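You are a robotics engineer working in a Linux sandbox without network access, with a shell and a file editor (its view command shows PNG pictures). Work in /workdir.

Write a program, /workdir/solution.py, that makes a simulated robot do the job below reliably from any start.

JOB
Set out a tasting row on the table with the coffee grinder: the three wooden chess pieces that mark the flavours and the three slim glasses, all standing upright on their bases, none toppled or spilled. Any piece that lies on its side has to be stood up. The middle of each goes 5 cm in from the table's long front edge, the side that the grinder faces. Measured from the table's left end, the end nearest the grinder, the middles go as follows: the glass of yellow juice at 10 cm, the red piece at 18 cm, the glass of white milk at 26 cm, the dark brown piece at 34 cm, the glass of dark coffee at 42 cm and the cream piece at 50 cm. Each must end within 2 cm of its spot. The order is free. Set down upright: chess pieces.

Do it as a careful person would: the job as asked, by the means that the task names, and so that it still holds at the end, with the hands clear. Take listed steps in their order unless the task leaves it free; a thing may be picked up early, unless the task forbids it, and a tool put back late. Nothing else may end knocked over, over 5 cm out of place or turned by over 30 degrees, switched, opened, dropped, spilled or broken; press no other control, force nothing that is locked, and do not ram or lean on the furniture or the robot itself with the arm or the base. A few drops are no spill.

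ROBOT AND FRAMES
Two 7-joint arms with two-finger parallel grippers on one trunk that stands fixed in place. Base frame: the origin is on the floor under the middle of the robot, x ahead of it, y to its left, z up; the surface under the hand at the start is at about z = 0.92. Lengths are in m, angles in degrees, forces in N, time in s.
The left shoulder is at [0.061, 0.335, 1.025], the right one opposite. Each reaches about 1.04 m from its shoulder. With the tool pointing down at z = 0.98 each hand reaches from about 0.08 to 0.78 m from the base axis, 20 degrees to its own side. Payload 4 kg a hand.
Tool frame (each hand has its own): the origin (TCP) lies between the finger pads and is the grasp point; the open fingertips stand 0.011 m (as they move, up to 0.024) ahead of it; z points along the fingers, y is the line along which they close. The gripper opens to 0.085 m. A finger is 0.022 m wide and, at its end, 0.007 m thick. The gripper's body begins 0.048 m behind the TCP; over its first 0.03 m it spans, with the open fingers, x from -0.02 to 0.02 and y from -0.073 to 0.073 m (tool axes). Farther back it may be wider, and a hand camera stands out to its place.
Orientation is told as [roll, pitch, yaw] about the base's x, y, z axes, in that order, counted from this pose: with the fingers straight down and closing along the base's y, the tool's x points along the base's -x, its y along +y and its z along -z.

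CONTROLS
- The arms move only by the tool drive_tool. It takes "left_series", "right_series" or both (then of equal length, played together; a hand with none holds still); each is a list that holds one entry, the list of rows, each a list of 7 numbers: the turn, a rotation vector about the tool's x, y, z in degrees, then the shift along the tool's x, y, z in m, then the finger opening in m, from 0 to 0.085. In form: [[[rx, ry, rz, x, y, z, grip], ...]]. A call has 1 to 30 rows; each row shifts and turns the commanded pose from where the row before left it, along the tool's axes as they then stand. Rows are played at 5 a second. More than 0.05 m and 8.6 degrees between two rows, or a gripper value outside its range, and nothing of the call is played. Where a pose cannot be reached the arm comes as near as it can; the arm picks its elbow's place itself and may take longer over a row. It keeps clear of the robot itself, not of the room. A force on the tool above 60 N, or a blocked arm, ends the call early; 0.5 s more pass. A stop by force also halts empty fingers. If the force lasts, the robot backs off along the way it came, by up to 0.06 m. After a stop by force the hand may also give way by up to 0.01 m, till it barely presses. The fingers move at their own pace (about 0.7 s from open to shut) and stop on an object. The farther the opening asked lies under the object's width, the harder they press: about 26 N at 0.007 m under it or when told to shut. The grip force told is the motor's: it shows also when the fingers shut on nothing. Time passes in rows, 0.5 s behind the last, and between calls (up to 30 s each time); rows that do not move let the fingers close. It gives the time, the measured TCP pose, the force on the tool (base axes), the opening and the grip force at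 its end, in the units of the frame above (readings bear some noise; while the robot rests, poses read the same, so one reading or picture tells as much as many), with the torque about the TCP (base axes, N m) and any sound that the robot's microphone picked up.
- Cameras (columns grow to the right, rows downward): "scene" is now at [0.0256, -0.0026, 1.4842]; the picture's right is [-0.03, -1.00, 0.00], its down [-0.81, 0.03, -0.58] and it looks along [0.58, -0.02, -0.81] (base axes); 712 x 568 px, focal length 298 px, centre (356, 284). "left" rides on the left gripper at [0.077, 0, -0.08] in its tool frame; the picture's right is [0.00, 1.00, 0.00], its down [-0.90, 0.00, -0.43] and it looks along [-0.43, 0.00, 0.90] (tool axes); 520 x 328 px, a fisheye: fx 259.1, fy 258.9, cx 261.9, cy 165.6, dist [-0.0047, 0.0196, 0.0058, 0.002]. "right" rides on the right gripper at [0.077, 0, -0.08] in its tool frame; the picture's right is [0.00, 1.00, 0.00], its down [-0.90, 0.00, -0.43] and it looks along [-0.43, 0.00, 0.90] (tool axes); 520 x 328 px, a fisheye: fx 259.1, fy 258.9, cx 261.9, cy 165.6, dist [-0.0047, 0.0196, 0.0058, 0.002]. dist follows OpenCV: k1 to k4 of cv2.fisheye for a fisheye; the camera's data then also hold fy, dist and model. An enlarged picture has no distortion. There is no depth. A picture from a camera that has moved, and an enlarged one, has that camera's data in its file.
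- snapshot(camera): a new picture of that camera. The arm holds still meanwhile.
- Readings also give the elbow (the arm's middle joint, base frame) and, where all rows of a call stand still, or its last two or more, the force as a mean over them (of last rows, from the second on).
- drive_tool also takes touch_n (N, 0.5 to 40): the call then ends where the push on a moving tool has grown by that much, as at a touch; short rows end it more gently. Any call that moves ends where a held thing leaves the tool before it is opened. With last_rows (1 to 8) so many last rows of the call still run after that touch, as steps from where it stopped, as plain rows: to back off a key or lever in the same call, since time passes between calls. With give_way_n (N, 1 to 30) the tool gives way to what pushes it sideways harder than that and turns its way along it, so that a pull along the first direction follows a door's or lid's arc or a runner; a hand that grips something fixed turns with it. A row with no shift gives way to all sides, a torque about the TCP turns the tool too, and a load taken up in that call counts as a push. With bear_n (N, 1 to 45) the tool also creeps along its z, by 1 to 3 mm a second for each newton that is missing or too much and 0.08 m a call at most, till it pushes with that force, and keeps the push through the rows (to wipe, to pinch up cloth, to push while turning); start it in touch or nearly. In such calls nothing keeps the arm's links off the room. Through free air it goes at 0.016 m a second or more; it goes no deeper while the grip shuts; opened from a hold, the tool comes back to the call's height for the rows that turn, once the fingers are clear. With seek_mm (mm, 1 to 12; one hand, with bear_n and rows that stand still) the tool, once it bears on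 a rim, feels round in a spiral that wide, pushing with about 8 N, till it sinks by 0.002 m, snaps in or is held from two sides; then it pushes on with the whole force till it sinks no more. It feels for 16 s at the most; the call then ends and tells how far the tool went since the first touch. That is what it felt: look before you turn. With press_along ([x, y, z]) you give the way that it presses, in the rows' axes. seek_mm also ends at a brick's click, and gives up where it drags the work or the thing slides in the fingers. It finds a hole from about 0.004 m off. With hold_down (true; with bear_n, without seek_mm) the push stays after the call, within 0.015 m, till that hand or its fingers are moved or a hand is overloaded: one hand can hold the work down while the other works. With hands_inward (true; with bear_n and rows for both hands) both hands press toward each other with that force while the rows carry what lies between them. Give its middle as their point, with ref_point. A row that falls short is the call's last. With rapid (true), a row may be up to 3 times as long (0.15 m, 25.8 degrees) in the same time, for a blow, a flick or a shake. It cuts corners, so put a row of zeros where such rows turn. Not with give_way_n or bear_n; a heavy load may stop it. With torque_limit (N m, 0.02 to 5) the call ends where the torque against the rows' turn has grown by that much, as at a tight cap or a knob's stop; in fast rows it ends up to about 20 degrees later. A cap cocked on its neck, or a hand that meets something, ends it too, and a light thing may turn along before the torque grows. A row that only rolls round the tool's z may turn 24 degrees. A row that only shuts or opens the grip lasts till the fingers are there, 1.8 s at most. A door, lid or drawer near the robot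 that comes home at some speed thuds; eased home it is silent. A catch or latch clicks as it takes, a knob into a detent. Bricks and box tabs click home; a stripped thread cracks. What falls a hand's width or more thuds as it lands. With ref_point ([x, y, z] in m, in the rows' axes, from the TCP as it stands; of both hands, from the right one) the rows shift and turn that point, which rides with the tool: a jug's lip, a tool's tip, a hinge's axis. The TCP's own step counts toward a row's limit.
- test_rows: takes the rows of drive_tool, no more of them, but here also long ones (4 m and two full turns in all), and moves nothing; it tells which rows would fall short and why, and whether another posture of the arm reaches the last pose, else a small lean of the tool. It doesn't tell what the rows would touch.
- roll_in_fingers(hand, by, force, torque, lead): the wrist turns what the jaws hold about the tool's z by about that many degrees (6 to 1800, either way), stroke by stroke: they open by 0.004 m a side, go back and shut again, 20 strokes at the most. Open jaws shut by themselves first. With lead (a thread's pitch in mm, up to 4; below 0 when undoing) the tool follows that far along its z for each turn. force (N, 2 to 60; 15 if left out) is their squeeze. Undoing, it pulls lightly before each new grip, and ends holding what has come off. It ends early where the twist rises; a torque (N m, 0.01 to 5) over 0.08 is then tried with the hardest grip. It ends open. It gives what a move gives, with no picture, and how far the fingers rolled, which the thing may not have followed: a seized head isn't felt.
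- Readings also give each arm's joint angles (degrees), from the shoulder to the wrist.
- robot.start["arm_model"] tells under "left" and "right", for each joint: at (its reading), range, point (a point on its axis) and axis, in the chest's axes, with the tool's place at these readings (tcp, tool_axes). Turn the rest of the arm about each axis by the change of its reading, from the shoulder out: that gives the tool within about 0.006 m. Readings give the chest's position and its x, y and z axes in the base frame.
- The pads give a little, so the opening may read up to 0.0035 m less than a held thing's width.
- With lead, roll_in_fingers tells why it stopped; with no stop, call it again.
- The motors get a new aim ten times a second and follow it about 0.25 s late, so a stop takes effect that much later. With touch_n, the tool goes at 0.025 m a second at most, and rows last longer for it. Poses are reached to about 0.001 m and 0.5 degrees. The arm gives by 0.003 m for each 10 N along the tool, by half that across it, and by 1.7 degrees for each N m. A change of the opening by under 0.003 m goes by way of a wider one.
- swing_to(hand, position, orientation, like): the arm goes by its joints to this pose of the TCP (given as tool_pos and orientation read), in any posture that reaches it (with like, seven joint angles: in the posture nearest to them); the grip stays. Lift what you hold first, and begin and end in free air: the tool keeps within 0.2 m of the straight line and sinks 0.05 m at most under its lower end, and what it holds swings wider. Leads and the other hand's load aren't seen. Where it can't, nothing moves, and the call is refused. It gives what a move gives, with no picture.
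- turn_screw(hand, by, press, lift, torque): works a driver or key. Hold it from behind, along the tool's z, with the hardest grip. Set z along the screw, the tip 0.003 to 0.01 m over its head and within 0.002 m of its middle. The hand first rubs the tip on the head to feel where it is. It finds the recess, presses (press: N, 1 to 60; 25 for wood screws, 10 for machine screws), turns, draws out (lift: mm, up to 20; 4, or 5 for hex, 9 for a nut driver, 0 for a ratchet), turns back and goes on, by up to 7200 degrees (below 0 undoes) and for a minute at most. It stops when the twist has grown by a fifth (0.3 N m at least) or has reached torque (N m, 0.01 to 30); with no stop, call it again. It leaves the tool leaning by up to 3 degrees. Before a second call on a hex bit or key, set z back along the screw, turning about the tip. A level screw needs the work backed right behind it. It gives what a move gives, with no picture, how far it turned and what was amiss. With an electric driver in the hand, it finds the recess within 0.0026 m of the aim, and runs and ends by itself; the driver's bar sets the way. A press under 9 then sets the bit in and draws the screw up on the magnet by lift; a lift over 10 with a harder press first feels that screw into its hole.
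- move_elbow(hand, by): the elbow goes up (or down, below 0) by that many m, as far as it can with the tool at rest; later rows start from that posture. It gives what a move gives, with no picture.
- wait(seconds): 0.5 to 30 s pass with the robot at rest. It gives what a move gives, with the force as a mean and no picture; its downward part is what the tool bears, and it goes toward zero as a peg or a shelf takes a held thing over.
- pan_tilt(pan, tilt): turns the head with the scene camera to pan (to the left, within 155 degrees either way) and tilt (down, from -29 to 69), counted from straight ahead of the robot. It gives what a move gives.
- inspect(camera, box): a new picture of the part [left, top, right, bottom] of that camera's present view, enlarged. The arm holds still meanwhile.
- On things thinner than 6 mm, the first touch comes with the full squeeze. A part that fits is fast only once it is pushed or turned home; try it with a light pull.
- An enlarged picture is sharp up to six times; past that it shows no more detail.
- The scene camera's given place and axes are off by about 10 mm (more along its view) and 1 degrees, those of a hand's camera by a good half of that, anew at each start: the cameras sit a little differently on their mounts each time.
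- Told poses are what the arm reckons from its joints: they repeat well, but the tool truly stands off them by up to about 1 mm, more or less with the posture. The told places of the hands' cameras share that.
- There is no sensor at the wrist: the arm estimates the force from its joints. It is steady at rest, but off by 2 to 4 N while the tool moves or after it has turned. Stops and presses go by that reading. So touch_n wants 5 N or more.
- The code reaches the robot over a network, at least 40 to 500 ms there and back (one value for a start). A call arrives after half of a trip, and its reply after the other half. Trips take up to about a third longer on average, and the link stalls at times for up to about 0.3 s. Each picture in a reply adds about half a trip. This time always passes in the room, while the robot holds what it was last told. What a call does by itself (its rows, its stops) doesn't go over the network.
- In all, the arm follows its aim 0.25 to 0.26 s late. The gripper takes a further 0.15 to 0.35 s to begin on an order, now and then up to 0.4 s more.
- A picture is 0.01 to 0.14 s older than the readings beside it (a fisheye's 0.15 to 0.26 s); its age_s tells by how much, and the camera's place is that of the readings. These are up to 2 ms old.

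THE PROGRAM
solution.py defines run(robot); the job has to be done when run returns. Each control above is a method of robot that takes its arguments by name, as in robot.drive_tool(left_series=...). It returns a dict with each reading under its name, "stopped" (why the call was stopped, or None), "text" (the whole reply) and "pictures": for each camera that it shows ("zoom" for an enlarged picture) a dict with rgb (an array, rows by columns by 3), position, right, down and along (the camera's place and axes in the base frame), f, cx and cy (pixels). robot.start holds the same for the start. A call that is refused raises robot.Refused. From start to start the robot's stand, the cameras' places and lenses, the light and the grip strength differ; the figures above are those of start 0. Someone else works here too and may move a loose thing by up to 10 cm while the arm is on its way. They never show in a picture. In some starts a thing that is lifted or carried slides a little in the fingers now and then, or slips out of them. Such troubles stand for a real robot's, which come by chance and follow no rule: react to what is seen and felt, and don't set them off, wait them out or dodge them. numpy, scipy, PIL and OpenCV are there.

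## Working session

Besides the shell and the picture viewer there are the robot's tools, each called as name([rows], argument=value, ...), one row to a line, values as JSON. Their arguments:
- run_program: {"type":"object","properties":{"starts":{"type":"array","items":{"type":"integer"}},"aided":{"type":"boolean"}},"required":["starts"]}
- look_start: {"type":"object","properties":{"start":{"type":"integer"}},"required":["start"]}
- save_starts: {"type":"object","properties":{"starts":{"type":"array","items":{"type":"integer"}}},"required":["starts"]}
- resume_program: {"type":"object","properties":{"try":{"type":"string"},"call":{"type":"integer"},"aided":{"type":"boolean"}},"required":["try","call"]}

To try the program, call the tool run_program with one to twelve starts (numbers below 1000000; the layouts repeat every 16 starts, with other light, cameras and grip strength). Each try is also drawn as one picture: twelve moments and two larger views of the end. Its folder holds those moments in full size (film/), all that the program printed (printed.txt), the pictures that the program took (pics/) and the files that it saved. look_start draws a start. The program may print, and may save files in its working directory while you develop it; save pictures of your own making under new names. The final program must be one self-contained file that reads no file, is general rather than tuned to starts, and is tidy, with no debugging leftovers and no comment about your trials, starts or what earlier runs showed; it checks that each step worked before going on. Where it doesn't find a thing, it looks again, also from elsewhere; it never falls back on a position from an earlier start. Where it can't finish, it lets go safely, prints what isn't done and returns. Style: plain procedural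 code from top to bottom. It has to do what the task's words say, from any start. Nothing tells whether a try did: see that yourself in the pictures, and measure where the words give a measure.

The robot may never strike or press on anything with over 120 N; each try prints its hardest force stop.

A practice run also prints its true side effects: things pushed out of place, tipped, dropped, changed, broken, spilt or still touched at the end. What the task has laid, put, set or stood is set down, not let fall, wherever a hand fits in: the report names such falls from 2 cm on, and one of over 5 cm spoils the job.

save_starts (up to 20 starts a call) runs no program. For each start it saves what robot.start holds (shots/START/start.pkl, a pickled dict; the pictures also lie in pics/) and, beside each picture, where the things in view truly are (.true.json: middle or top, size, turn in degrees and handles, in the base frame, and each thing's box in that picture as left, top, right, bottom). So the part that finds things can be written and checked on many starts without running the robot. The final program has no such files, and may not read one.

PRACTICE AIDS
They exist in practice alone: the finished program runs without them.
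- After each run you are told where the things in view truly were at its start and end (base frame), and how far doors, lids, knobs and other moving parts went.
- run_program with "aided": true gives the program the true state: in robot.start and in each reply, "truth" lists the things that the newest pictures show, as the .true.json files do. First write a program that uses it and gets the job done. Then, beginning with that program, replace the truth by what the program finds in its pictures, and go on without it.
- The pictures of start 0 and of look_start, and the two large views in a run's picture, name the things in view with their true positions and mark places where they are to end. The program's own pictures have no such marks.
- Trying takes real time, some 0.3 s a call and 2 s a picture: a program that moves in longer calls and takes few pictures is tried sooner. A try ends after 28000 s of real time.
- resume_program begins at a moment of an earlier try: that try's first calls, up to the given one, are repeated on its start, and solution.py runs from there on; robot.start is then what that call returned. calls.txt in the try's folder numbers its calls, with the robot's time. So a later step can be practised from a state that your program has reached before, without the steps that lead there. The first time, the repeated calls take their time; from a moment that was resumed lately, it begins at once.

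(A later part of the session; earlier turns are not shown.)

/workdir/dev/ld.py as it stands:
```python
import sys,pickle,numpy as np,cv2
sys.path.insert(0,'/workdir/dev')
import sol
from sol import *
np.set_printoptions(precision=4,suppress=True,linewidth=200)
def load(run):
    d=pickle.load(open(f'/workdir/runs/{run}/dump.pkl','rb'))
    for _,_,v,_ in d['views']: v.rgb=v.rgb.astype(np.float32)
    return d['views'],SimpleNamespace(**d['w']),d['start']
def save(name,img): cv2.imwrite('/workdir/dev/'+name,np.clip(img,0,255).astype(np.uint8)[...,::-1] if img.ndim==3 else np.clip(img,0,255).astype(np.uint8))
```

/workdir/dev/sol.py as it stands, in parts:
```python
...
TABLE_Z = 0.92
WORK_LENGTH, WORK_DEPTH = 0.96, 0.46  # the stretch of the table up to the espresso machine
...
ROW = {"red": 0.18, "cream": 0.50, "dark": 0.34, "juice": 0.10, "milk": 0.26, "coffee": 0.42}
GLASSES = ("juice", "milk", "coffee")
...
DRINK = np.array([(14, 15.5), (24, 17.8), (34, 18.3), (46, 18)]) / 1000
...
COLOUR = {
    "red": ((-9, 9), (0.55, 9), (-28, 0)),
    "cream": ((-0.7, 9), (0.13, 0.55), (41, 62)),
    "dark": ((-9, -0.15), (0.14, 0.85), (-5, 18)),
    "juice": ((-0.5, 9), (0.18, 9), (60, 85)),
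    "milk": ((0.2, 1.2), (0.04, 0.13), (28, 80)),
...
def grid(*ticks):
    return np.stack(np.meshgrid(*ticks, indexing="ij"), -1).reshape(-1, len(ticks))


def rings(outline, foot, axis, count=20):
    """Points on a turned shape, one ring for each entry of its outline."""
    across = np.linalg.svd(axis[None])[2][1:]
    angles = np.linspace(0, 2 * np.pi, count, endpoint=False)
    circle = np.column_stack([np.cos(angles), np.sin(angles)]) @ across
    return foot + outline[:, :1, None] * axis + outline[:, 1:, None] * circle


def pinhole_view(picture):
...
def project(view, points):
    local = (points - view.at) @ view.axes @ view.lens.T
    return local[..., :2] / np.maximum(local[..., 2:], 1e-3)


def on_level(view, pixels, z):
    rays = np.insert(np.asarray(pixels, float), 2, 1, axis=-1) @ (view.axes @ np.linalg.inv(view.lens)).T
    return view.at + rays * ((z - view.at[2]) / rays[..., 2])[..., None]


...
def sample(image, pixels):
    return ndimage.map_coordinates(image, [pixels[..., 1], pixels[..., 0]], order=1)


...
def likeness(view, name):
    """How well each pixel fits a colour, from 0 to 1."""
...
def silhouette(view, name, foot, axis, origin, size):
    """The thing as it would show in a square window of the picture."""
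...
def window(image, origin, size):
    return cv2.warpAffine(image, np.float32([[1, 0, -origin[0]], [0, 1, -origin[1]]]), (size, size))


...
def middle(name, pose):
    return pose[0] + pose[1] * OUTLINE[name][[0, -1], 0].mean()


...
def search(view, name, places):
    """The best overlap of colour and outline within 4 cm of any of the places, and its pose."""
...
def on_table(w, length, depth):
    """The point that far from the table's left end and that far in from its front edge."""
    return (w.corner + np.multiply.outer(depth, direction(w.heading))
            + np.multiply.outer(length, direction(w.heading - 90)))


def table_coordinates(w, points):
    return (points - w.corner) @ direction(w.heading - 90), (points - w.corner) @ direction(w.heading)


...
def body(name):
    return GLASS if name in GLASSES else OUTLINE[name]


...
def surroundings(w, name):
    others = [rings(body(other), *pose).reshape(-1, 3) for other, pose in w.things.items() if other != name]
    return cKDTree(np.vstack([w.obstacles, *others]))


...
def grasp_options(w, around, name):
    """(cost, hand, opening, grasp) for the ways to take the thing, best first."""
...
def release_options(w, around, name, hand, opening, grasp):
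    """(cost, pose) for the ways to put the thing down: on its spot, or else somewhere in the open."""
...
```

View /workdir/dev/o.png

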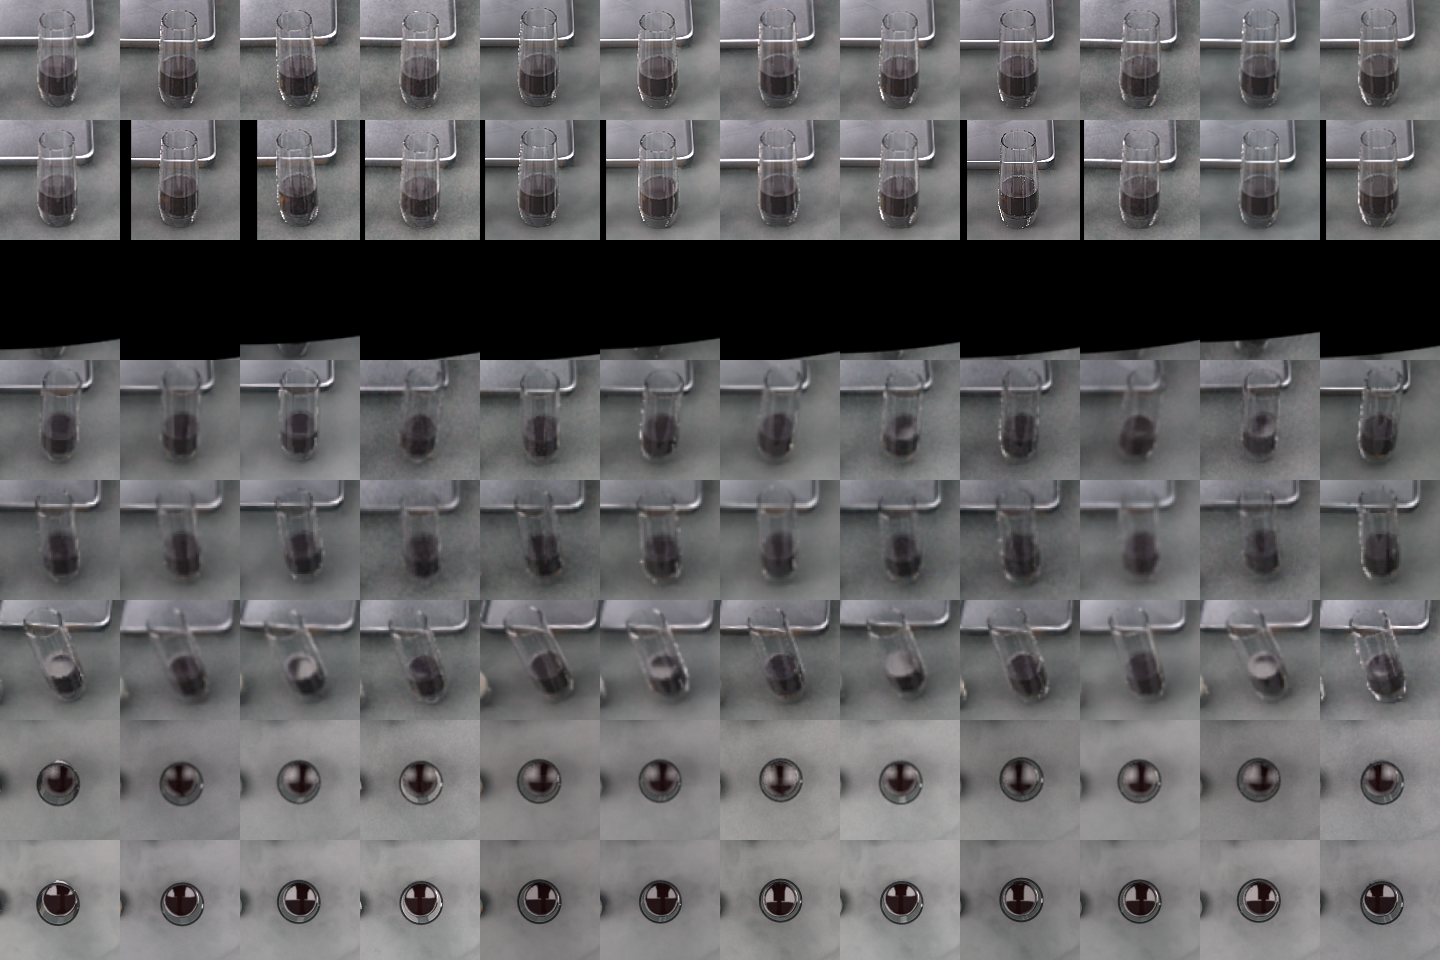

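```bash
cd /workdir && cat >> dev/ld.py <<'E'
def tpose(t):
    e=np.radians(90-t['tilt']);hd=np.radians(t['yaw']-90); a=np.array([np.cos(e)*np.cos(hd),np.cos(e)*np.sin(hd),np.sin(e)])
    return np.array(t['centre'])-a*t['size'][2]/2,a
def feats(view,blur):
    logs = np.log(cv2.GaussianBlur(view.rgb, (0, 0), blur) / view.white + 0.04)
    r, y = logs[..., 0] - logs[..., 1], logs[..., 1] - logs[..., 2]
    return np.dstack([logs.mean(2), np.hypot(r, y), np.degrees(np.arctan2(y, r)),r,y])
def trueC(T): return np.array(T['juice']['centre'])*[1,1,0]+[-0.19,0.09,0.92]
E
cat > dev/a3.py <<'E'
from ld import *
np.set_printoptions(precision=2)
tiles=[]
for s in range(20,32):
    V,w,st=load(f'009_start{s}')
    T=V[0][3]; C=trueC(T)
    out=[]
    for n,i in(('coffee',21),('dark',22)):
        v=V[i][2]; m=silhouette(v,n,*tpose(T[n]),np.zeros(2),712)[:568]>0.5
        m=cv2.erode(m.astype(np.uint8),np.ones((3,3)))>0
        f=feats(v,1.5 if n=='coffee' else 0.9)[m]
        out.append(f"{n} "+' '.join(str(np.percentile(f[:,k],[10,50,90]).round(2 if k!=2 else 0)) for k in range(3)))
    print(s,v.white,*out)
    a=V[21][2]; b=V[22][2]
    col=[]
    for v,c in((a,C+[0.27,-0.2,0.02]),(b,np.array(T['dark']['centre']))):
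        o=np.round(project(v,c))-60
        col+= [window(v.rgb/v.white*130,o,120),np.dstack([window(likeness(v,'dark'),o,120)*255]*3)]
    tiles.append(np.vstack(col))
save('o.png',np.hstack(tiles))
E
python3 dev/a3.py
```

```text
20 [69. 76. 79.] coffee [-0.95 -0.42 -0.1 ] [0.05 0.08 0.12] [-49. -33. -16.] dark [-1.5  -0.76 -0.08] [0.09 0.29 0.71] [-1.  8. 16.]
21 [78. 82. 81.] coffee [-1.03 -0.54 -0.21] [0.05 0.09 0.13] [-37. -21.  -3.] dark [-1.68 -0.89 -0.12] [0.12 0.34 0.72] [ 1.  9. 19.]
22 [62. 68. 71.] coffee [-1.06 -0.49 -0.13] [0.03 0.08 0.12] [-45. -28.  -8.] dark [-1.71 -1.01 -0.14] [0.15 0.35 0.72] [-0.  8. 17.]
23 [71. 78. 81.] coffee [-0.92 -0.38 -0.04] [0.04 0.08 0.12] [-41. -23.   1.] dark [-1.5  -0.4  -0.02] [0.03 0.23 0.74] [ 1. 11. 57.]
24 [72. 76. 77.] coffee [-1.04 -0.56 -0.19] [0.05 0.08 0.12] [-40. -23.  -6.] dark [-1.65 -0.92 -0.17] [0.12 0.34 0.73] [ 3. 10. 17.]
25 [76.  83.  87.5] coffee [-0.93 -0.4  -0.1 ] [0.02 0.09 0.12] [-38. -20.  -5.] dark [-1.42 -0.89 -0.11] [0.14 0.35 0.69] [ 3.  9. 16.]
26 [61. 70. 73.] coffee [-1.09 -0.45 -0.21] [0.05 0.09 0.12] [-42. -28. -14.] dark [-1.65 -0.89 -0.1 ] [0.12 0.31 0.72] [-1.  6. 15.]
27 [74. 75. 75.] coffee [-0.97 -0.43 -0.08] [0.04 0.09 0.13] [-42. -23.  -4.] dark [-1.56 -0.85 -0.1 ] [0.09 0.32 0.74] [ 3. 10. 17.]
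28 [65. 72. 73.] coffee [-1.09 -0.54 -0.22] [0.04 0.1  0.13] [-39. -23.  -9.] dark [-1.73 -1.08 -0.16] [0.16 0.39 0.74] [ 1.  8. 15.]
29 [76. 81. 81.] coffee [-0.98 -0.5  -0.18] [0.04 0.08 0.13] [-38. -22.  -7.] dark [-1.52 -0.95 -0.14] [0.13 0.33 0.7 ] [ 1. 11. 21.]
30 [79. 84. 85.] coffee [-1.08 -0.51 -0.24] [0.03 0.06 0.09] [-56. -30.  -5.] dark [-1.57 -0.96 -0.15] [0.09 0.29 0.64] [ 1.  9. 17.]
31 [78. 83. 85.] coffee [-1.02 -0.5  -0.24] [0.04 0.08 0.11] [-28. -18.  -1.] dark [-1.58 -0.83 -0.13] [0.12 0.31 0.68] [ 3.  9. 16.]
```

View /workdir/dev/o.png

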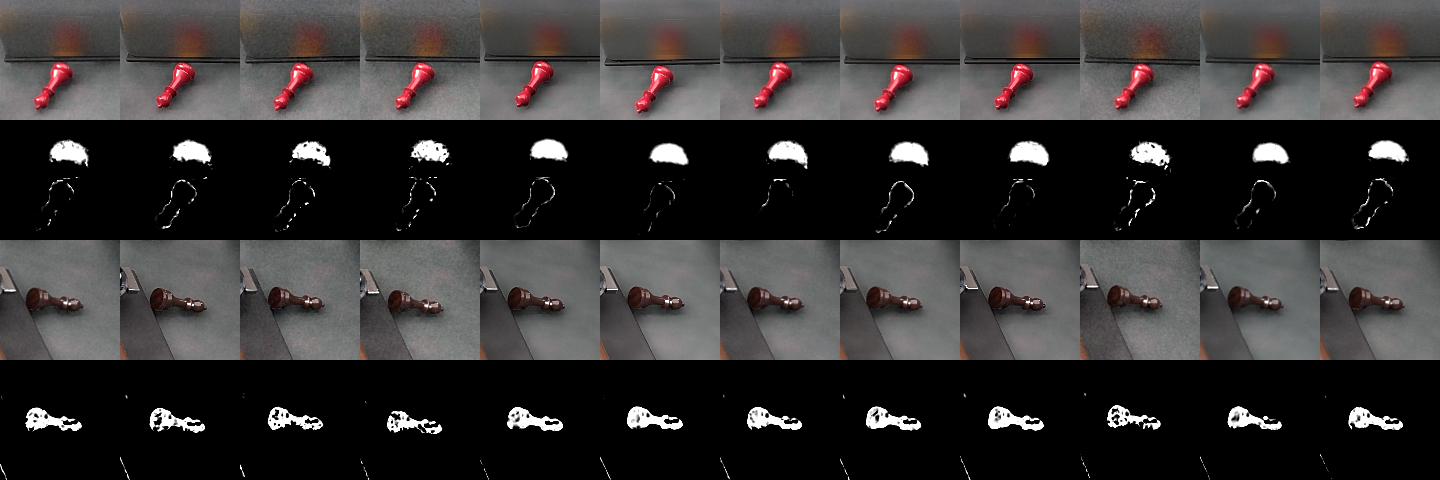

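```bash
cd /workdir && cat > dev/a4.py <<'E'
from ld import *
import sol
np.set_printoptions(precision=2)
sol.COLOUR['coffee']=((-9,-0.2),(0.04,0.7),(-70,8))
sol.COLOUR['dark']=((-9,-0.1),(0.13,0.85),(-6,20))
sol.DRINK[:]=np.array([(11, 15), (20, 17.5), (30, 18.3), (41, 18)])/1000
def likeness(view, name):
    scale=view.lens[0,0]*-view.axes[2,2]/(view.at[2]-TABLE_Z)/1000   # px per mm
    blur = max(0.8,(1.8 if name in GLASSES else 1.0)*min(scale,1.5))
    logs = np.log(cv2.GaussianBlur(view.rgb, (0, 0), blur) / view.white + 0.04)
    reddish, yellowish = logs[..., 0] - logs[..., 1], logs[..., 1] - logs[..., 2]
    features = logs.mean(2), np.hypot(reddish, yellowish), np.degrees(np.arctan2(yellowish, reddish))
    fit = 1.0
    for value, (low, high), soft in zip(features, COLOUR[name], (0.2, 0.4 * COLOUR[name][1][0], 6)):
        fit = fit * np.clip(np.minimum(value - low, high - value) / soft + 0.5, 0, 1)
    fit=ndimage.grey_closing(fit,int(2*blur)//2*2+3)
    if name in('dark','coffee'):
        crisp=ndimage.maximum_filter(ndimage.morphological_gradient(features[0],3),int(20*scale)+1)
        fit*=np.clip(crisp/0.15-1,0,1)
    return fit.astype(np.float32)
tiles=[]
R={}
for s in range(20,32):
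    V,w,st=load(f'009_start{s}')
    T=V[0][3]; w.corner=trueC(T); w.heading=0
    everywhere = on_table(w, *grid(np.arange(0.03, WORK_LENGTH, 0.06), np.arange(0.03, 0.4, 0.06)).T)
    for n in ROW:
      c=middle(n,tpose(T[n]))
      tr=0;fa=(0,None)
      for i in (21,22):
        v=V[i][2]; l=likeness(v,n)
        px=np.dstack(np.meshgrid(np.arange(712),np.arange(568)))
        le,de=table_coordinates(w,on_level(v,px,TABLE_Z+0.02))
        l*= (le>-0.01)&(de>-0.01)
        if n=='coffee' and s in(20,23,30): tiles.append(l*255)
        m=cv2.dilate(silhouette(v,n,*tpose(T[n]),np.zeros(2),712)[:568],np.ones((25,25)))
        sol.likeness=lambda *a:l
        tr=max(tr,search(v,n,np.r_[c[:2],0.92][None])[0])
        sol.likeness=lambda *a:l*(1-m)
        r=search(v,n,everywhere)
        if r[0]>fa[0]: fa=r[0],np.round(table_coordinates(w,r[1][0]),2).tolist()
      R.setdefault(n,[]).append((tr,fa))
for n,r in R.items():
    print(n,'true',np.array([x[0] for x in r]),'\n   false',np.array([x[1][0] for x in r]),[x[1][1] for x in r][:6])
save('o.png',cv2.resize(np.vstack([np.hstack(tiles[i:i+2]) for i in(0,2,4)]),None,fx=.6,fy=.6,interpolation=cv2.INTER_AREA))
E
time python3 dev/a4.py
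```

```text
red true [0.83 0.83 0.84 0.82 0.85 0.83 0.85 0.83 0.84 0.85 0.85 0.85] 
   false [0 0 0 0 0 0 0 0 0 0 0 0] [None, None, None, None, None, None]
cream true [0.79 0.81 0.81 0.79 0.81 0.81 0.79 0.78 0.81 0.78 0.8  0.79] 
   false [0.47 0.38 0.62 0.43 0.37 0.28 0.27 0.55 0.26 0.44 0.37 0.4 ] [[0.12, 0.34], [0.13, 0.34], [0.13, 0.34], [0.13, 0.34], [0.26, 0.39], [0.12, 0.33]]
dark true [0.76 0.83 0.75 0.7  0.84 0.77 0.83 0.83 0.85 0.82 0.8  0.83] 
   false [0.17 0.29 0.14 0.13 0.23 0.14 0.18 0.23 0.21 0.2  0.12 0.15] [[0.86, 0.28], [0.44, 0.26], [0.98, 0.29], [0.97, 0.27], [0.43, 0.26], [0.85, 0.28]]
juice true [0.9  0.91 0.91 0.88 0.88 0.89 0.9  0.89 0.91 0.87 0.87 0.86] 
   false [0 0 0 0 0 0 0 0 0 0 0 0] [None, None, None, None, None, None]
milk true [0.84 0.82 0.84 0.84 0.84 0.84 0.85 0.85 0.81 0.85 0.84 0.85] 
   false [0.   0.   0.26 0.2  0.   0.16 0.   0.   0.   0.   0.   0.  ] [None, None, [0.23, 0.39], [0.22, 0.38], None, [1.0, 0.21]]
coffee true [0.79 0.79 0.74 0.79 0.78 0.71 0.78 0.81 0.78 0.77 0.77 0.79] 
   false [0.56 0.56 0.56 0.47 0.52 0.56 0.52 0.56 0.58 0.52 0.45 0.46] [[0.25, 0.44], [0.73, 0.14], [0.24, 0.43], [0.59, 0.16], [0.01, 0.28], [0.01, 0.37]]
real	1m17.606s
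user	1m16.893s
sys	0m0.836s
```

View /workdir/dev/o.png

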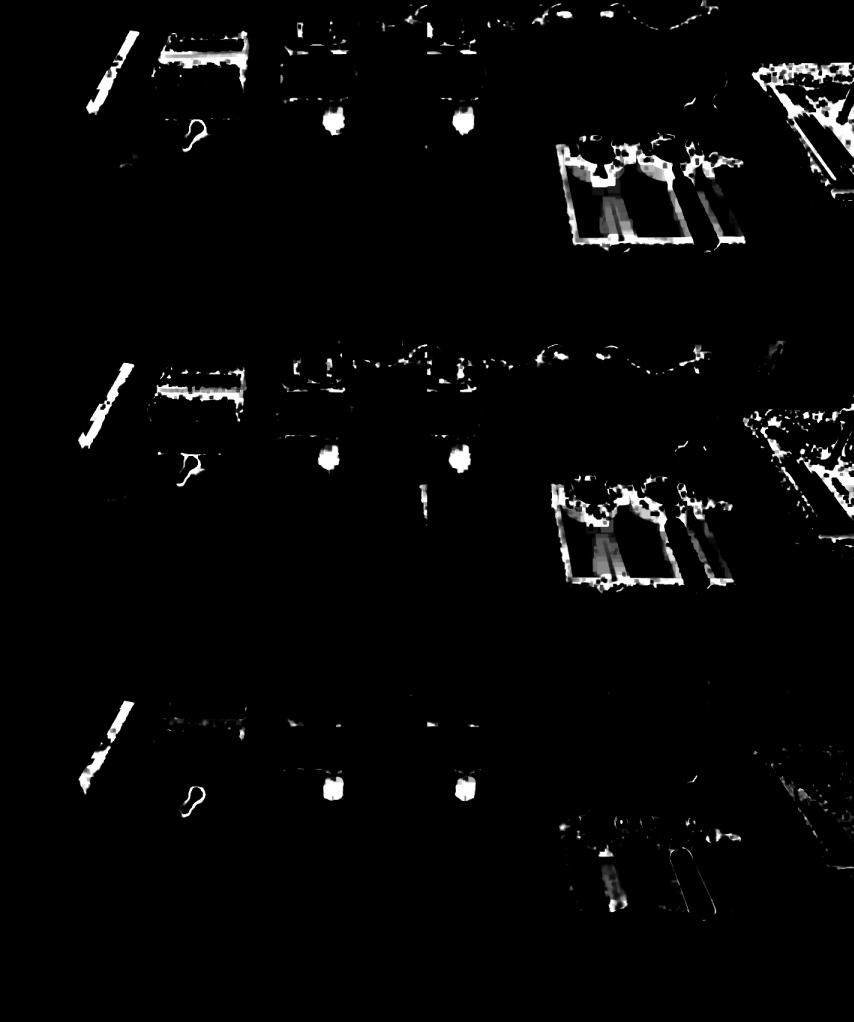

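```bash
cd /workdir && cat > dev/a5.py <<'E'
from ld import *
rows=[]
for s in (20,21,22,30):
    V,w,st=load(f'009_start{s}')
    T=V[0][3]; C=trueC(T)
    row=[]
    for i in (3,5,6,21):
        v=V[i][2]
        P=C+grid(np.arange(0.1,-0.05,-0.0005),np.arange(0.05,-0.1,-0.0005),[0]).reshape(301,301,3)[:300,:300]
        px=project(v,P)
        im=np.dstack([sample(v.rgb[...,k],px) for k in range(3)])/v.white*110
        cv2.drawMarker(im,(100,200),(255,0,0),cv2.MARKER_CROSS,12,1)
        row.append(im)
        if i==3: row.append(np.dstack([sample(likeness(v,'edge band'),px)*255]*3))
    rows.append(np.hstack(row))
save('o.png',np.vstack(rows))
E
python3 dev/a5.py; python3 -c "
import json;d=json.load(open('/workdir/start0/pics/000_scene.json'));print(d)"; ls start0 start0/pics
```

```text
{'position': [0.0256, -0.0026, 1.4842], 'right': [-0.0323, -0.9995, 0.0], 'down': [-0.811, 0.0262, -0.5844], 'along': [0.5841, -0.0189, -0.8115], 'f': 297.7, 'cx': 356.0, 'cy': 284.0, 'age_s': 0.024}
start0:
pics

start0/pics:
000_left.json
000_left.png
000_right.json
000_right.png
000_scene.json
000_scene.png
```

View /workdir/dev/o.png

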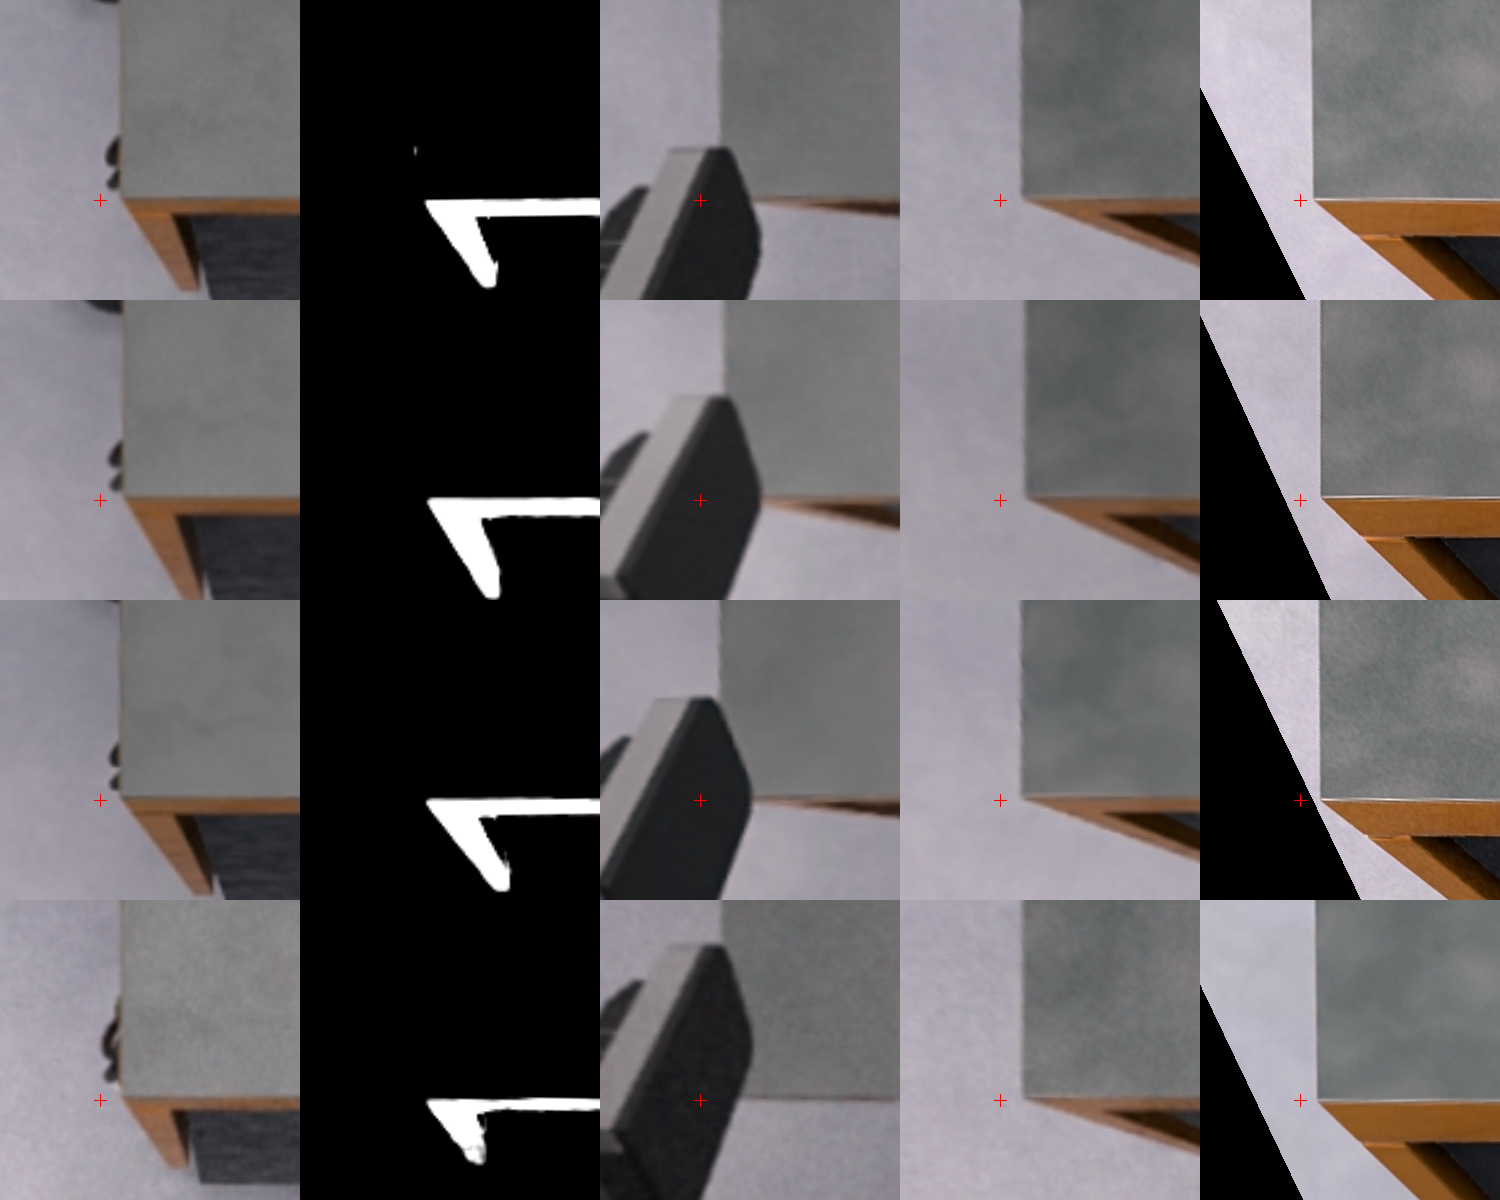

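View /workdir/start0/pics/000_scene.png

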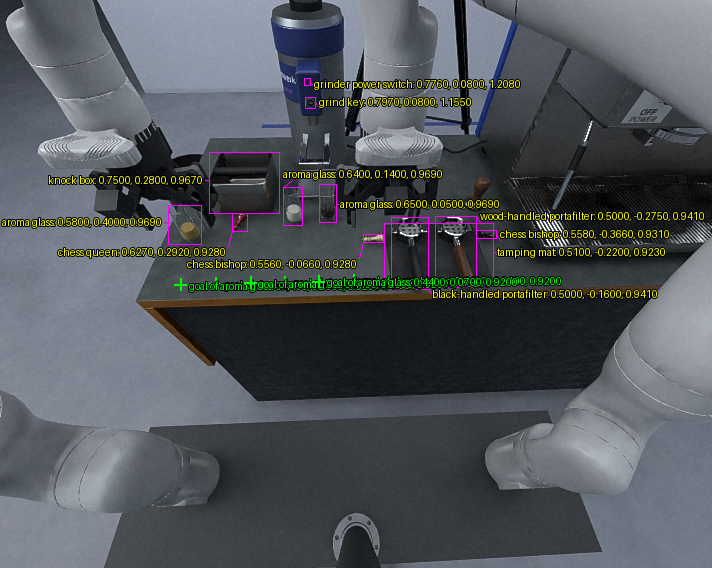

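```bash
cd /workdir && python3 -c "
import json;d=json.load(open('shots/0/pics/000_scene.true.json'))
for t in (d if isinstance(d,list) else d.get('things',d)): print(t)" | cut -c1-300; ls runs/008_start7/film
```

```text
{'name': 'chess queen', 'centre': [0.627, 0.292, 0.928], 'size': [0.022, 0.022, 0.054], 'yaw': -110.0, 'tilt': 95, 'foot_top_z': [0.913, 0.944], 'box': [232, 213, 247, 231]}
{'name': 'machine table', 'top': [0.53, 0.05, 0.92], 'size': [0.76, 0.22], 'yaw': -90.0}
{'name': 'chess bishop', 'centre': [0.558, -0.366, 0.931], 'size': [0.022, 0.022, 0.05], 'yaw': 2.0, 'tilt': 102, 'foot_top_z': [0.913, 0.95], 'box': [476, 230, 496, 238]}
{'name': 'chess bishop', 'centre': [0.556, -0.066, 0.928], 'size': [0.022, 0.022, 0.05], 'yaw': -180.0, 'tilt': 95, 'foot_top_z': [0.913, 0.944], 'box': [363, 234, 383, 242]}
{'name': 'aroma glass', 'centre': [0.58, 0.4, 0.969], 'size': [0.039, 0.039, 0.098], 'yaw': -90.0, 'tilt': 0, 'foot_top_z': [0.92, 1.018], 'box': [168, 205, 201, 244]}
{'name': 'aroma glass', 'centre': [0.64, 0.14, 0.969], 'size': [0.039, 0.039, 0.098], 'yaw': -90.0, 'tilt': 0, 'foot_top_z': [0.92, 1.018], 'box': [283, 187, 302, 225]}
{'name': 'aroma glass', 'centre': [0.65, 0.05, 0.969], 'size': [0.039, 0.039, 0.098], 'yaw': -90.0, 'tilt': 0, 'foot_top_z': [0.92, 1.018], 'box': [319, 184, 336, 222]}
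{'name': 'black-handled portafilter', 'centre': [0.5, -0.16, 0.941], 'size': [0.089, 0.21, 0.03], 'yaw': -90.0, 'tilt': 0, 'foot_top_z': [0.926, 0.956], 'handles': [[0.45, -0.16, 0.939]], 'box': [391, 217, 428, 289]}
{'name': 'tamping mat', 'centre': [0.51, -0.22, 0.923], 'size': [0.24, 0.2, 0.006], 'yaw': -90.0, 'tilt': 0, 'foot_top_z': [0.92, 0.926], 'box': [384, 223, 493, 286]}
{'name': 'wood-handled portafilter', 'centre': [0.5, -0.275, 0.941], 'size': [0.089, 0.21, 0.03], 'yaw': -90.0, 'tilt': 0, 'foot_top_z': [0.926, 0.956], 'handles': [[0.45, -0.275, 0.939]], 'box': [435, 216, 476, 287]}
{'name': 'grinder power switch', 'centre': [0.776, 0.08, 1.208], 'handles': [[0.772, 0.08, 1.21]], 'moves': 'turns', 'axis': [0.0, 1.0, 0.0], 'pivot': [0.799, 0.08, 1.197], 'now': 50.0, 'shut_open': [0.0, 50.0], 'box': [304, 78, 310, 85]}
{'name': 'knock box', 'centre': [0.75, 0.28, 0.967], 'size': [0.164, 0.15, 0.095], 'yaw': -90.0, 'tilt': 0, 'foot_top_z': [0.92, 1.015], 'box': [209, 152, 279, 213]}
{'name': 'grind key', 'centre': [0.797, 0.08, 1.155], 'handles': [[0.796, 0.08, 1.155]], 'moves': 'slides', 'axis': [1.0, 0.0, 0.0], 'now': -0.0, 'shut_open': [0.0, 0.002], 'box': [305, 97, 315, 108]}
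00_0s.png
01_36s.png
02_59s.png
03_98s.png
04_156s.png
05_196s.png
06_244s.png
07_305s.png
08_381s.png
09_540s.png
10_670s.png
11_802s.png
```

```bash
cd /workdir && cat > dev/a6.py <<'E'
from ld import *
st=pickle.load(open('shots/0/start.pkl','rb'))
v=pinhole_view(st['pictures']['scene'])
print(on_level(v,[[136,300.5],[180.5,284.5],[250.5,283],[319,281.5],[205,140]],0.92))
im=cv2.imread('start0/pics/000_scene.png')[...,::-1]
a=cv2.resize(im[255:325,120:400],None,fx=5,fy=5,interpolation=cv2.INTER_CUBIC)
b=cv2.resize(im[255:325,300:580],None,fx=5,fy=5,interpolation=cv2.INTER_CUBIC)
save('o.png',np.vstack([a,b]))
E
python3 dev/a6.py
```

```text
[[0.402  0.4796 0.92  ]
 [0.4435 0.3935 0.92  ]
 [0.4426 0.231  0.92  ]
 [0.4417 0.0709 0.92  ]
 [1.0848 0.5046 0.92  ]]
```

View /workdir/dev/o.png

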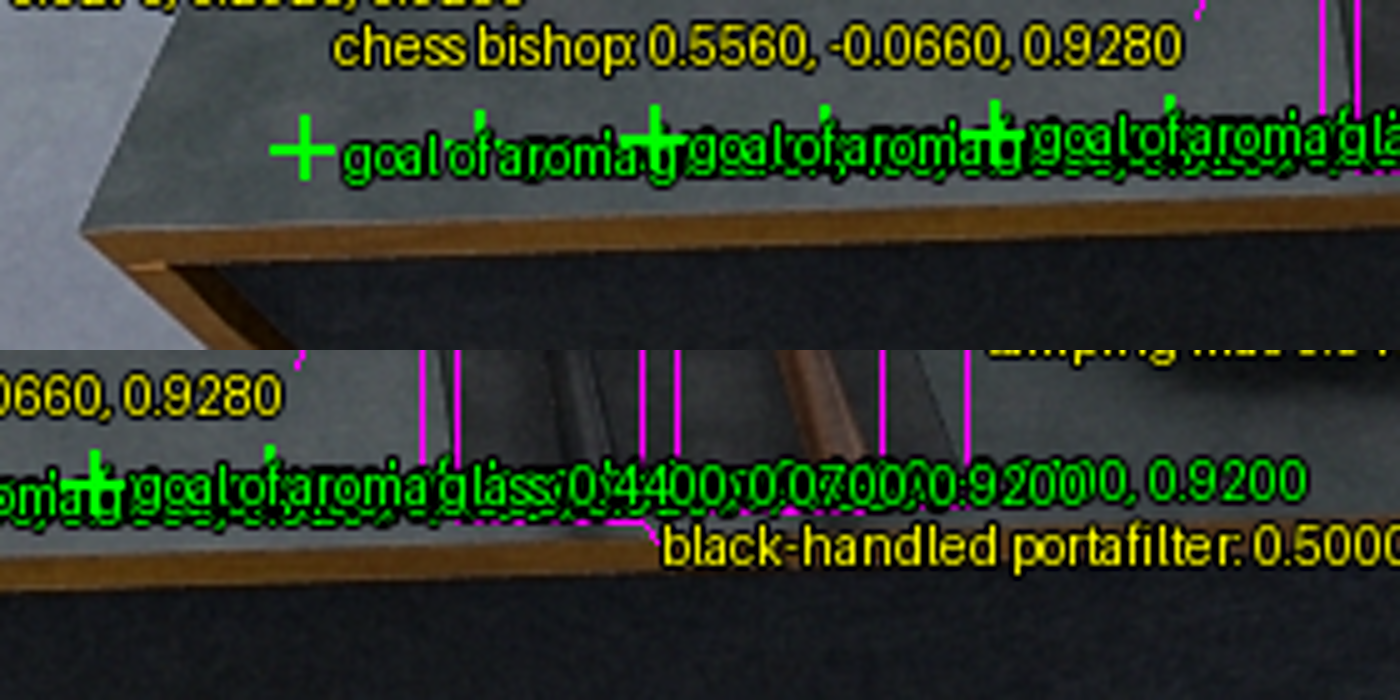

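View /workdir/runs/008_start7/film.png

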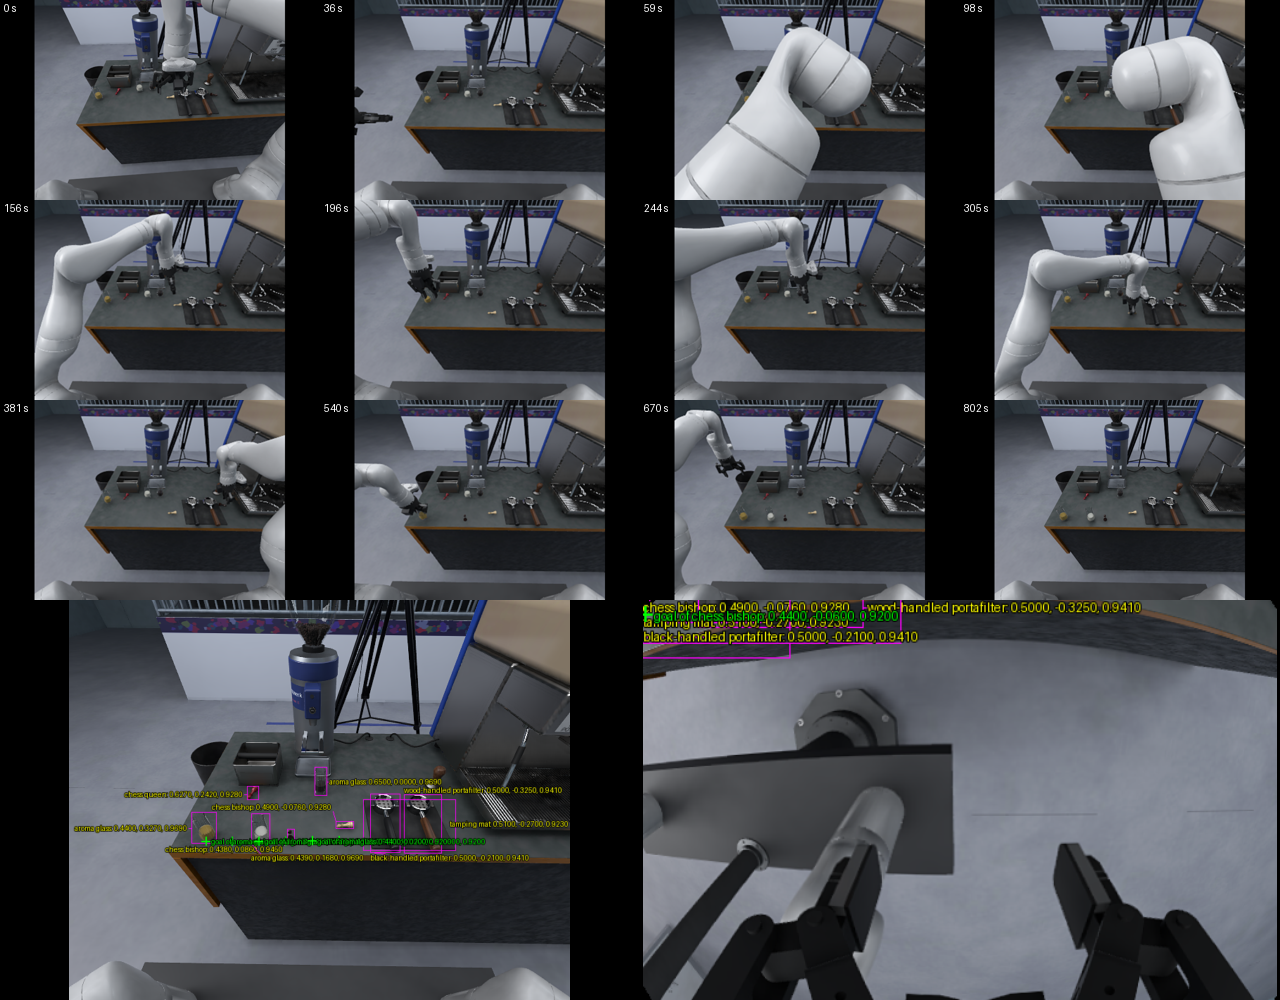

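```bash
cd /workdir && cat dev/t5.py | head -30; cat > dev/a7.py <<'E'
from ld import *
V,w,st=load('008_start7')
T=V[0][3]
w.things={n:tpose(T[n]) for n in ROW}
def hm(P,C):
    im=np.zeros((520,1150,3),np.uint8)
    for p in P[np.argsort(P[:,2])]:
        c=cv2.applyColorMap(np.uint8([[min((p[2]-0.92)/0.13,1)*255]]),cv2.COLORMAP_JET)[0,0][::-1]
        cv2.circle(im,(int((C[1]-p[1])*1000+30),int(500-(p[0]-C[0])*1000)),2,c.tolist(),-1)
    return im
im=hm(np.vstack([w.obstacles]+[rings(body(n),*p).reshape(-1,3) for n,p in w.things.items() if n!='coffee']),w.corner); save('o.png',im)
for n in ('red','cream','dark'):
    around=surroundings(w,n)
    print(n)
    for o in grasp_options(w,around,n)[:14]:
        r=release_options(w,around,n,*o[1:])
        print('  ',round(o[0],2),*o[1:],r and (round(r[0][0],2),r[0][1]))
E
python3 dev/a7.py
```

```text
import pickle,time,sys
exec(open('src/a_head.py').read()+open('src/b_see.py').read())
DB=pickle.load(open('dev/db.pkl','rb'))
def hm(P,C):
    im=np.zeros((330,760),np.float32); P=P[np.argsort(P[:,2])]-C
    r=((0.55-P[:,0])/0.00185).astype(int); c=((0.1-P[:,1])/0.00185).astype(int); ok=(r>=0)&(r<330)&(c>=0)&(c<760)
    im[r[ok],c[ok]]=P[ok,2]; im=cv2.dilate(im,np.ones((2,2))); o=cv2.applyColorMap(np.clip(np.sqrt(im/0.27)*255,0,255).astype(np.uint8),cv2.COLORMAP_JET); o[im==0]=255
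    cv2.rectangle(o,(54,-1),(800,297),(0,0,0)); return o
if __name__=='__main__':
  t=[]
  for s in (7,8,9,16):
    d=DB[s]
    for v in d['left']+d['right']: v.fingertip=v.pose[0]+v.pose[1]@[0.011,0,0.011]
    t0=time.time();P=np.vstack([stereo_points(d[h]) for h in SIDE]); print(len(P),time.time()-t0); t.append(hm(P,d['C']))
  cv2.imwrite('dev/a.png',np.vstack([np.hstack(t[:2]),np.hstack(t[2:])]))
red
   40.95 left 0.042 [  0.6233   0.2434   0.9455 160.       0.    ] (np.float64(0.13), array([  0.4866,   0.2482,   0.946 , 145.    ,   0.    ]))
   41.35 left 0.026 [  0.6233   0.2434   0.9455 160.       0.    ] (np.float64(0.13), array([  0.4866,   0.2482,   0.946 , 145.    ,   0.    ]))
   55.96 left 0.042 [  0.6164   0.2459   0.9478 -20.      20.    ] (np.float64(0.13), array([  0.4806,   0.2524,   0.9483, -35.    ,  20.    ]))
   56.36 left 0.026 [  0.6164   0.2459   0.9478 -20.      20.    ] (np.float64(0.13), array([  0.4806,   0.2524,   0.9483, -35.    ,  20.    ]))
   59.21 left 0.042 [  0.6164   0.2459   0.9478 160.     -20.    ] (np.float64(0.4), array([ 0.424 ,  0.2328,  0.9566, 40.    , 75.    ]))
   59.5 left 0.042 [  0.619    0.2449   0.9474 160.     -13.    ] (np.float64(0.4), array([ 0.4246,  0.2333,  0.9538, 40.    , 82.    ]))
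   59.61 left 0.026 [  0.6164   0.2459   0.9478 160.     -20.    ] (np.float64(0.4), array([ 0.424 ,  0.2328,  0.9566, 40.    , 75.    ]))
   59.9 left 0.026 [  0.619    0.2449   0.9474 160.     -13.    ] (np.float64(0.4), array([ 0.4246,  0.2333,  0.9538, 40.    , 82.    ]))
   61.5 left 0.042 [  0.6275   0.2418   0.9474 -20.     -13.    ] (np.float64(0.18), array([  0.4902,   0.2056,   0.9479, -35.    , -13.    ]))
   61.58 left 0.042 [  0.6233   0.2434   0.9455 -20.       0.    ] (np.float64(0.16), array([  0.4865,   0.2082,   0.946 , -35.    ,   0.    ]))
   61.9 left 0.026 [  0.6275   0.2418   0.9474 -20.     -13.    ] (np.float64(0.18), array([  0.4902,   0.2056,   0.9479, -35.    , -13.    ]))
   61.98 left 0.026 [  0.6233   0.2434   0.9455 -20.       0.    ] (np.float64(0.16), array([  0.4865,   0.2082,   0.946 , -35.    ,   0.    ]))
cream
   0.0 right 0.042 [  0.556   -0.1026   0.9478  90.     -20.    ] (np.float64(0.25), array([  0.4183,  -0.0685,   0.9566, -15.    ,  75.    ]))
   0.0 left 0.042 [  0.556   -0.1026   0.9478  90.     -20.    ] (np.float64(0.15), array([ 0.4176, -0.0739,  0.9566,  0.    , 75.    ]))
   0.35 right 0.042 [  0.556   -0.1054   0.9474  90.     -13.    ] (np.float64(0.25), array([  0.419 ,  -0.0686,   0.9538, -15.    ,  82.    ]))
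   0.4 right 0.026 [  0.556   -0.1026   0.9478  90.     -20.    ] (np.float64(0.25), array([  0.4183,  -0.0685,   0.9566, -15.    ,  75.    ]))
   0.4 left 0.026 [  0.556   -0.1026   0.9478  90.     -20.    ] (np.float64(0.15), array([ 0.4176, -0.0739,  0.9566,  0.    , 75.    ]))
   0.44 left 0.042 [  0.556   -0.1054   0.9474  90.     -13.    ] (np.float64(0.15), array([ 0.4183, -0.0739,  0.9538,  0.    , 82.    ]))
   0.75 right 0.026 [  0.556   -0.1054   0.9474  90.     -13.    ] (np.float64(0.25), array([  0.419 ,  -0.0686,   0.9538, -15.    ,  82.    ]))
   0.84 left 0.026 [  0.556   -0.1054   0.9474  90.     -13.    ] (np.float64(0.15), array([ 0.4183, -0.0739,  0.9538,  0.    , 82.    ]))
   2.0 right 0.042 [  0.556   -0.11     0.9455 -90.       0.    ] (np.float64(0.1), array([  0.4885,  -0.0681,   0.946 , -90.    ,   0.    ]))
   2.0 right 0.042 [ 0.556  -0.11    0.9455 90.      0.    ] (np.float64(0.1), array([ 0.4885, -0.0681,  0.946 , 90.    ,  0.    ]))
   2.33 right 0.042 [  0.556   -0.1146   0.9474 -90.     -13.    ] (np.float64(0.1), array([  0.4885,  -0.0727,   0.9479, -90.    , -13.    ]))
   2.4 right 0.026 [  0.556   -0.11     0.9455 -90.       0.    ] (np.float64(0.1), array([  0.4885,  -0.0681,   0.946 , -90.    ,   0.    ]))
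   2.4 right 0.026 [ 0.556  -0.11    0.9455 90.      0.    ] (np.float64(0.1), array([ 0.4885, -0.0681,  0.946 , 90.    ,  0.    ]))
   2.5 left 0.042 [  0.556   -0.1026   0.9478 -90.      20.    ] (np.float64(0.1), array([  0.4885,  -0.0607,   0.9483, -90.    ,  20.    ]))
dark
   2.5 right 0.042 [  0.558   -0.4153   0.9478 -88.      20.    ] (np.float64(0.18), array([  0.4876,   0.0483,   0.9451, -58.    ,  27.    ]))
   2.9 right 0.026 [  0.558   -0.4153   0.9478 -88.      20.    ] (np.float64(0.18), array([  0.4876,   0.0483,   0.9451, -58.    ,  27.    ]))
   7.21 right 0.042 [  0.5582  -0.4219   0.9455 -88.       0.    ] (np.float64(0.1), array([  0.4893,   0.0819,   0.9436, -88.    ,   7.    ]))
   7.61 right 0.026 [  0.5582  -0.4219   0.9455 -88.       0.    ] (np.float64(0.1), array([  0.4893,   0.0819,   0.9436, -88.    ,   7.    ]))
   39.3 right 0.042 [  0.5583  -0.4259   0.9474 -88.     -13.    ] (np.float64(0.1), array([  0.4895,   0.0781,   0.9459, -88.    ,  -6.    ]))
   39.7 right 0.026 [  0.5583  -0.4259   0.9474 -88.     -13.    ] (np.float64(0.1), array([  0.4895,   0.0781,   0.9459, -88.    ,  -6.    ]))
   143.69 right 0.042 [  0.5584  -0.4284   0.9478 -88.     -20.    ] (np.float64(0.16), array([ 0.4202,  0.0855,  0.9537,  2.    , 82.    ]))
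   144.09 right 0.026 [  0.5584  -0.4284   0.9478 -88.     -20.    ] (np.float64(0.16), array([ 0.4202,  0.0855,  0.9537,  2.    , 82.    ]))
   145.75 right 0.042 [ 0.5582 -0.4219  0.9455 92.      0.    ] (np.float64(0.1), array([ 0.4893,  0.0819,  0.9436, 92.    , -7.    ]))
   146.07 right 0.042 [  0.5581  -0.4178   0.9474  92.     -13.    ] (np.float64(0.15), array([  0.489 ,   0.0461,   0.945 , 107.    , -20.    ]))
   146.15 right 0.026 [ 0.5582 -0.4219  0.9455 92.      0.    ] (np.float64(0.1), array([ 0.4893,  0.0819,  0.9436, 92.    , -7.    ]))
   146.25 right 0.042 [  0.558   -0.4153   0.9478  92.     -20.    ] (np.float64(0.18), array([  0.4876,   0.0483,   0.9451, 122.    , -27.    ]))
   146.25 right 0.042 [ 0.5584 -0.4284  0.9478 92.     20.    ] (np.float64(0.1), array([ 0.4896,  0.0756,  0.9467, 92.    , 13.    ]))
   146.47 right 0.026 [  0.5581  -0.4178   0.9474  92.     -13.    ] (np.float64(0.15), array([  0.489 ,   0.0461,   0.945 , 107.    , -20.    ]))
```

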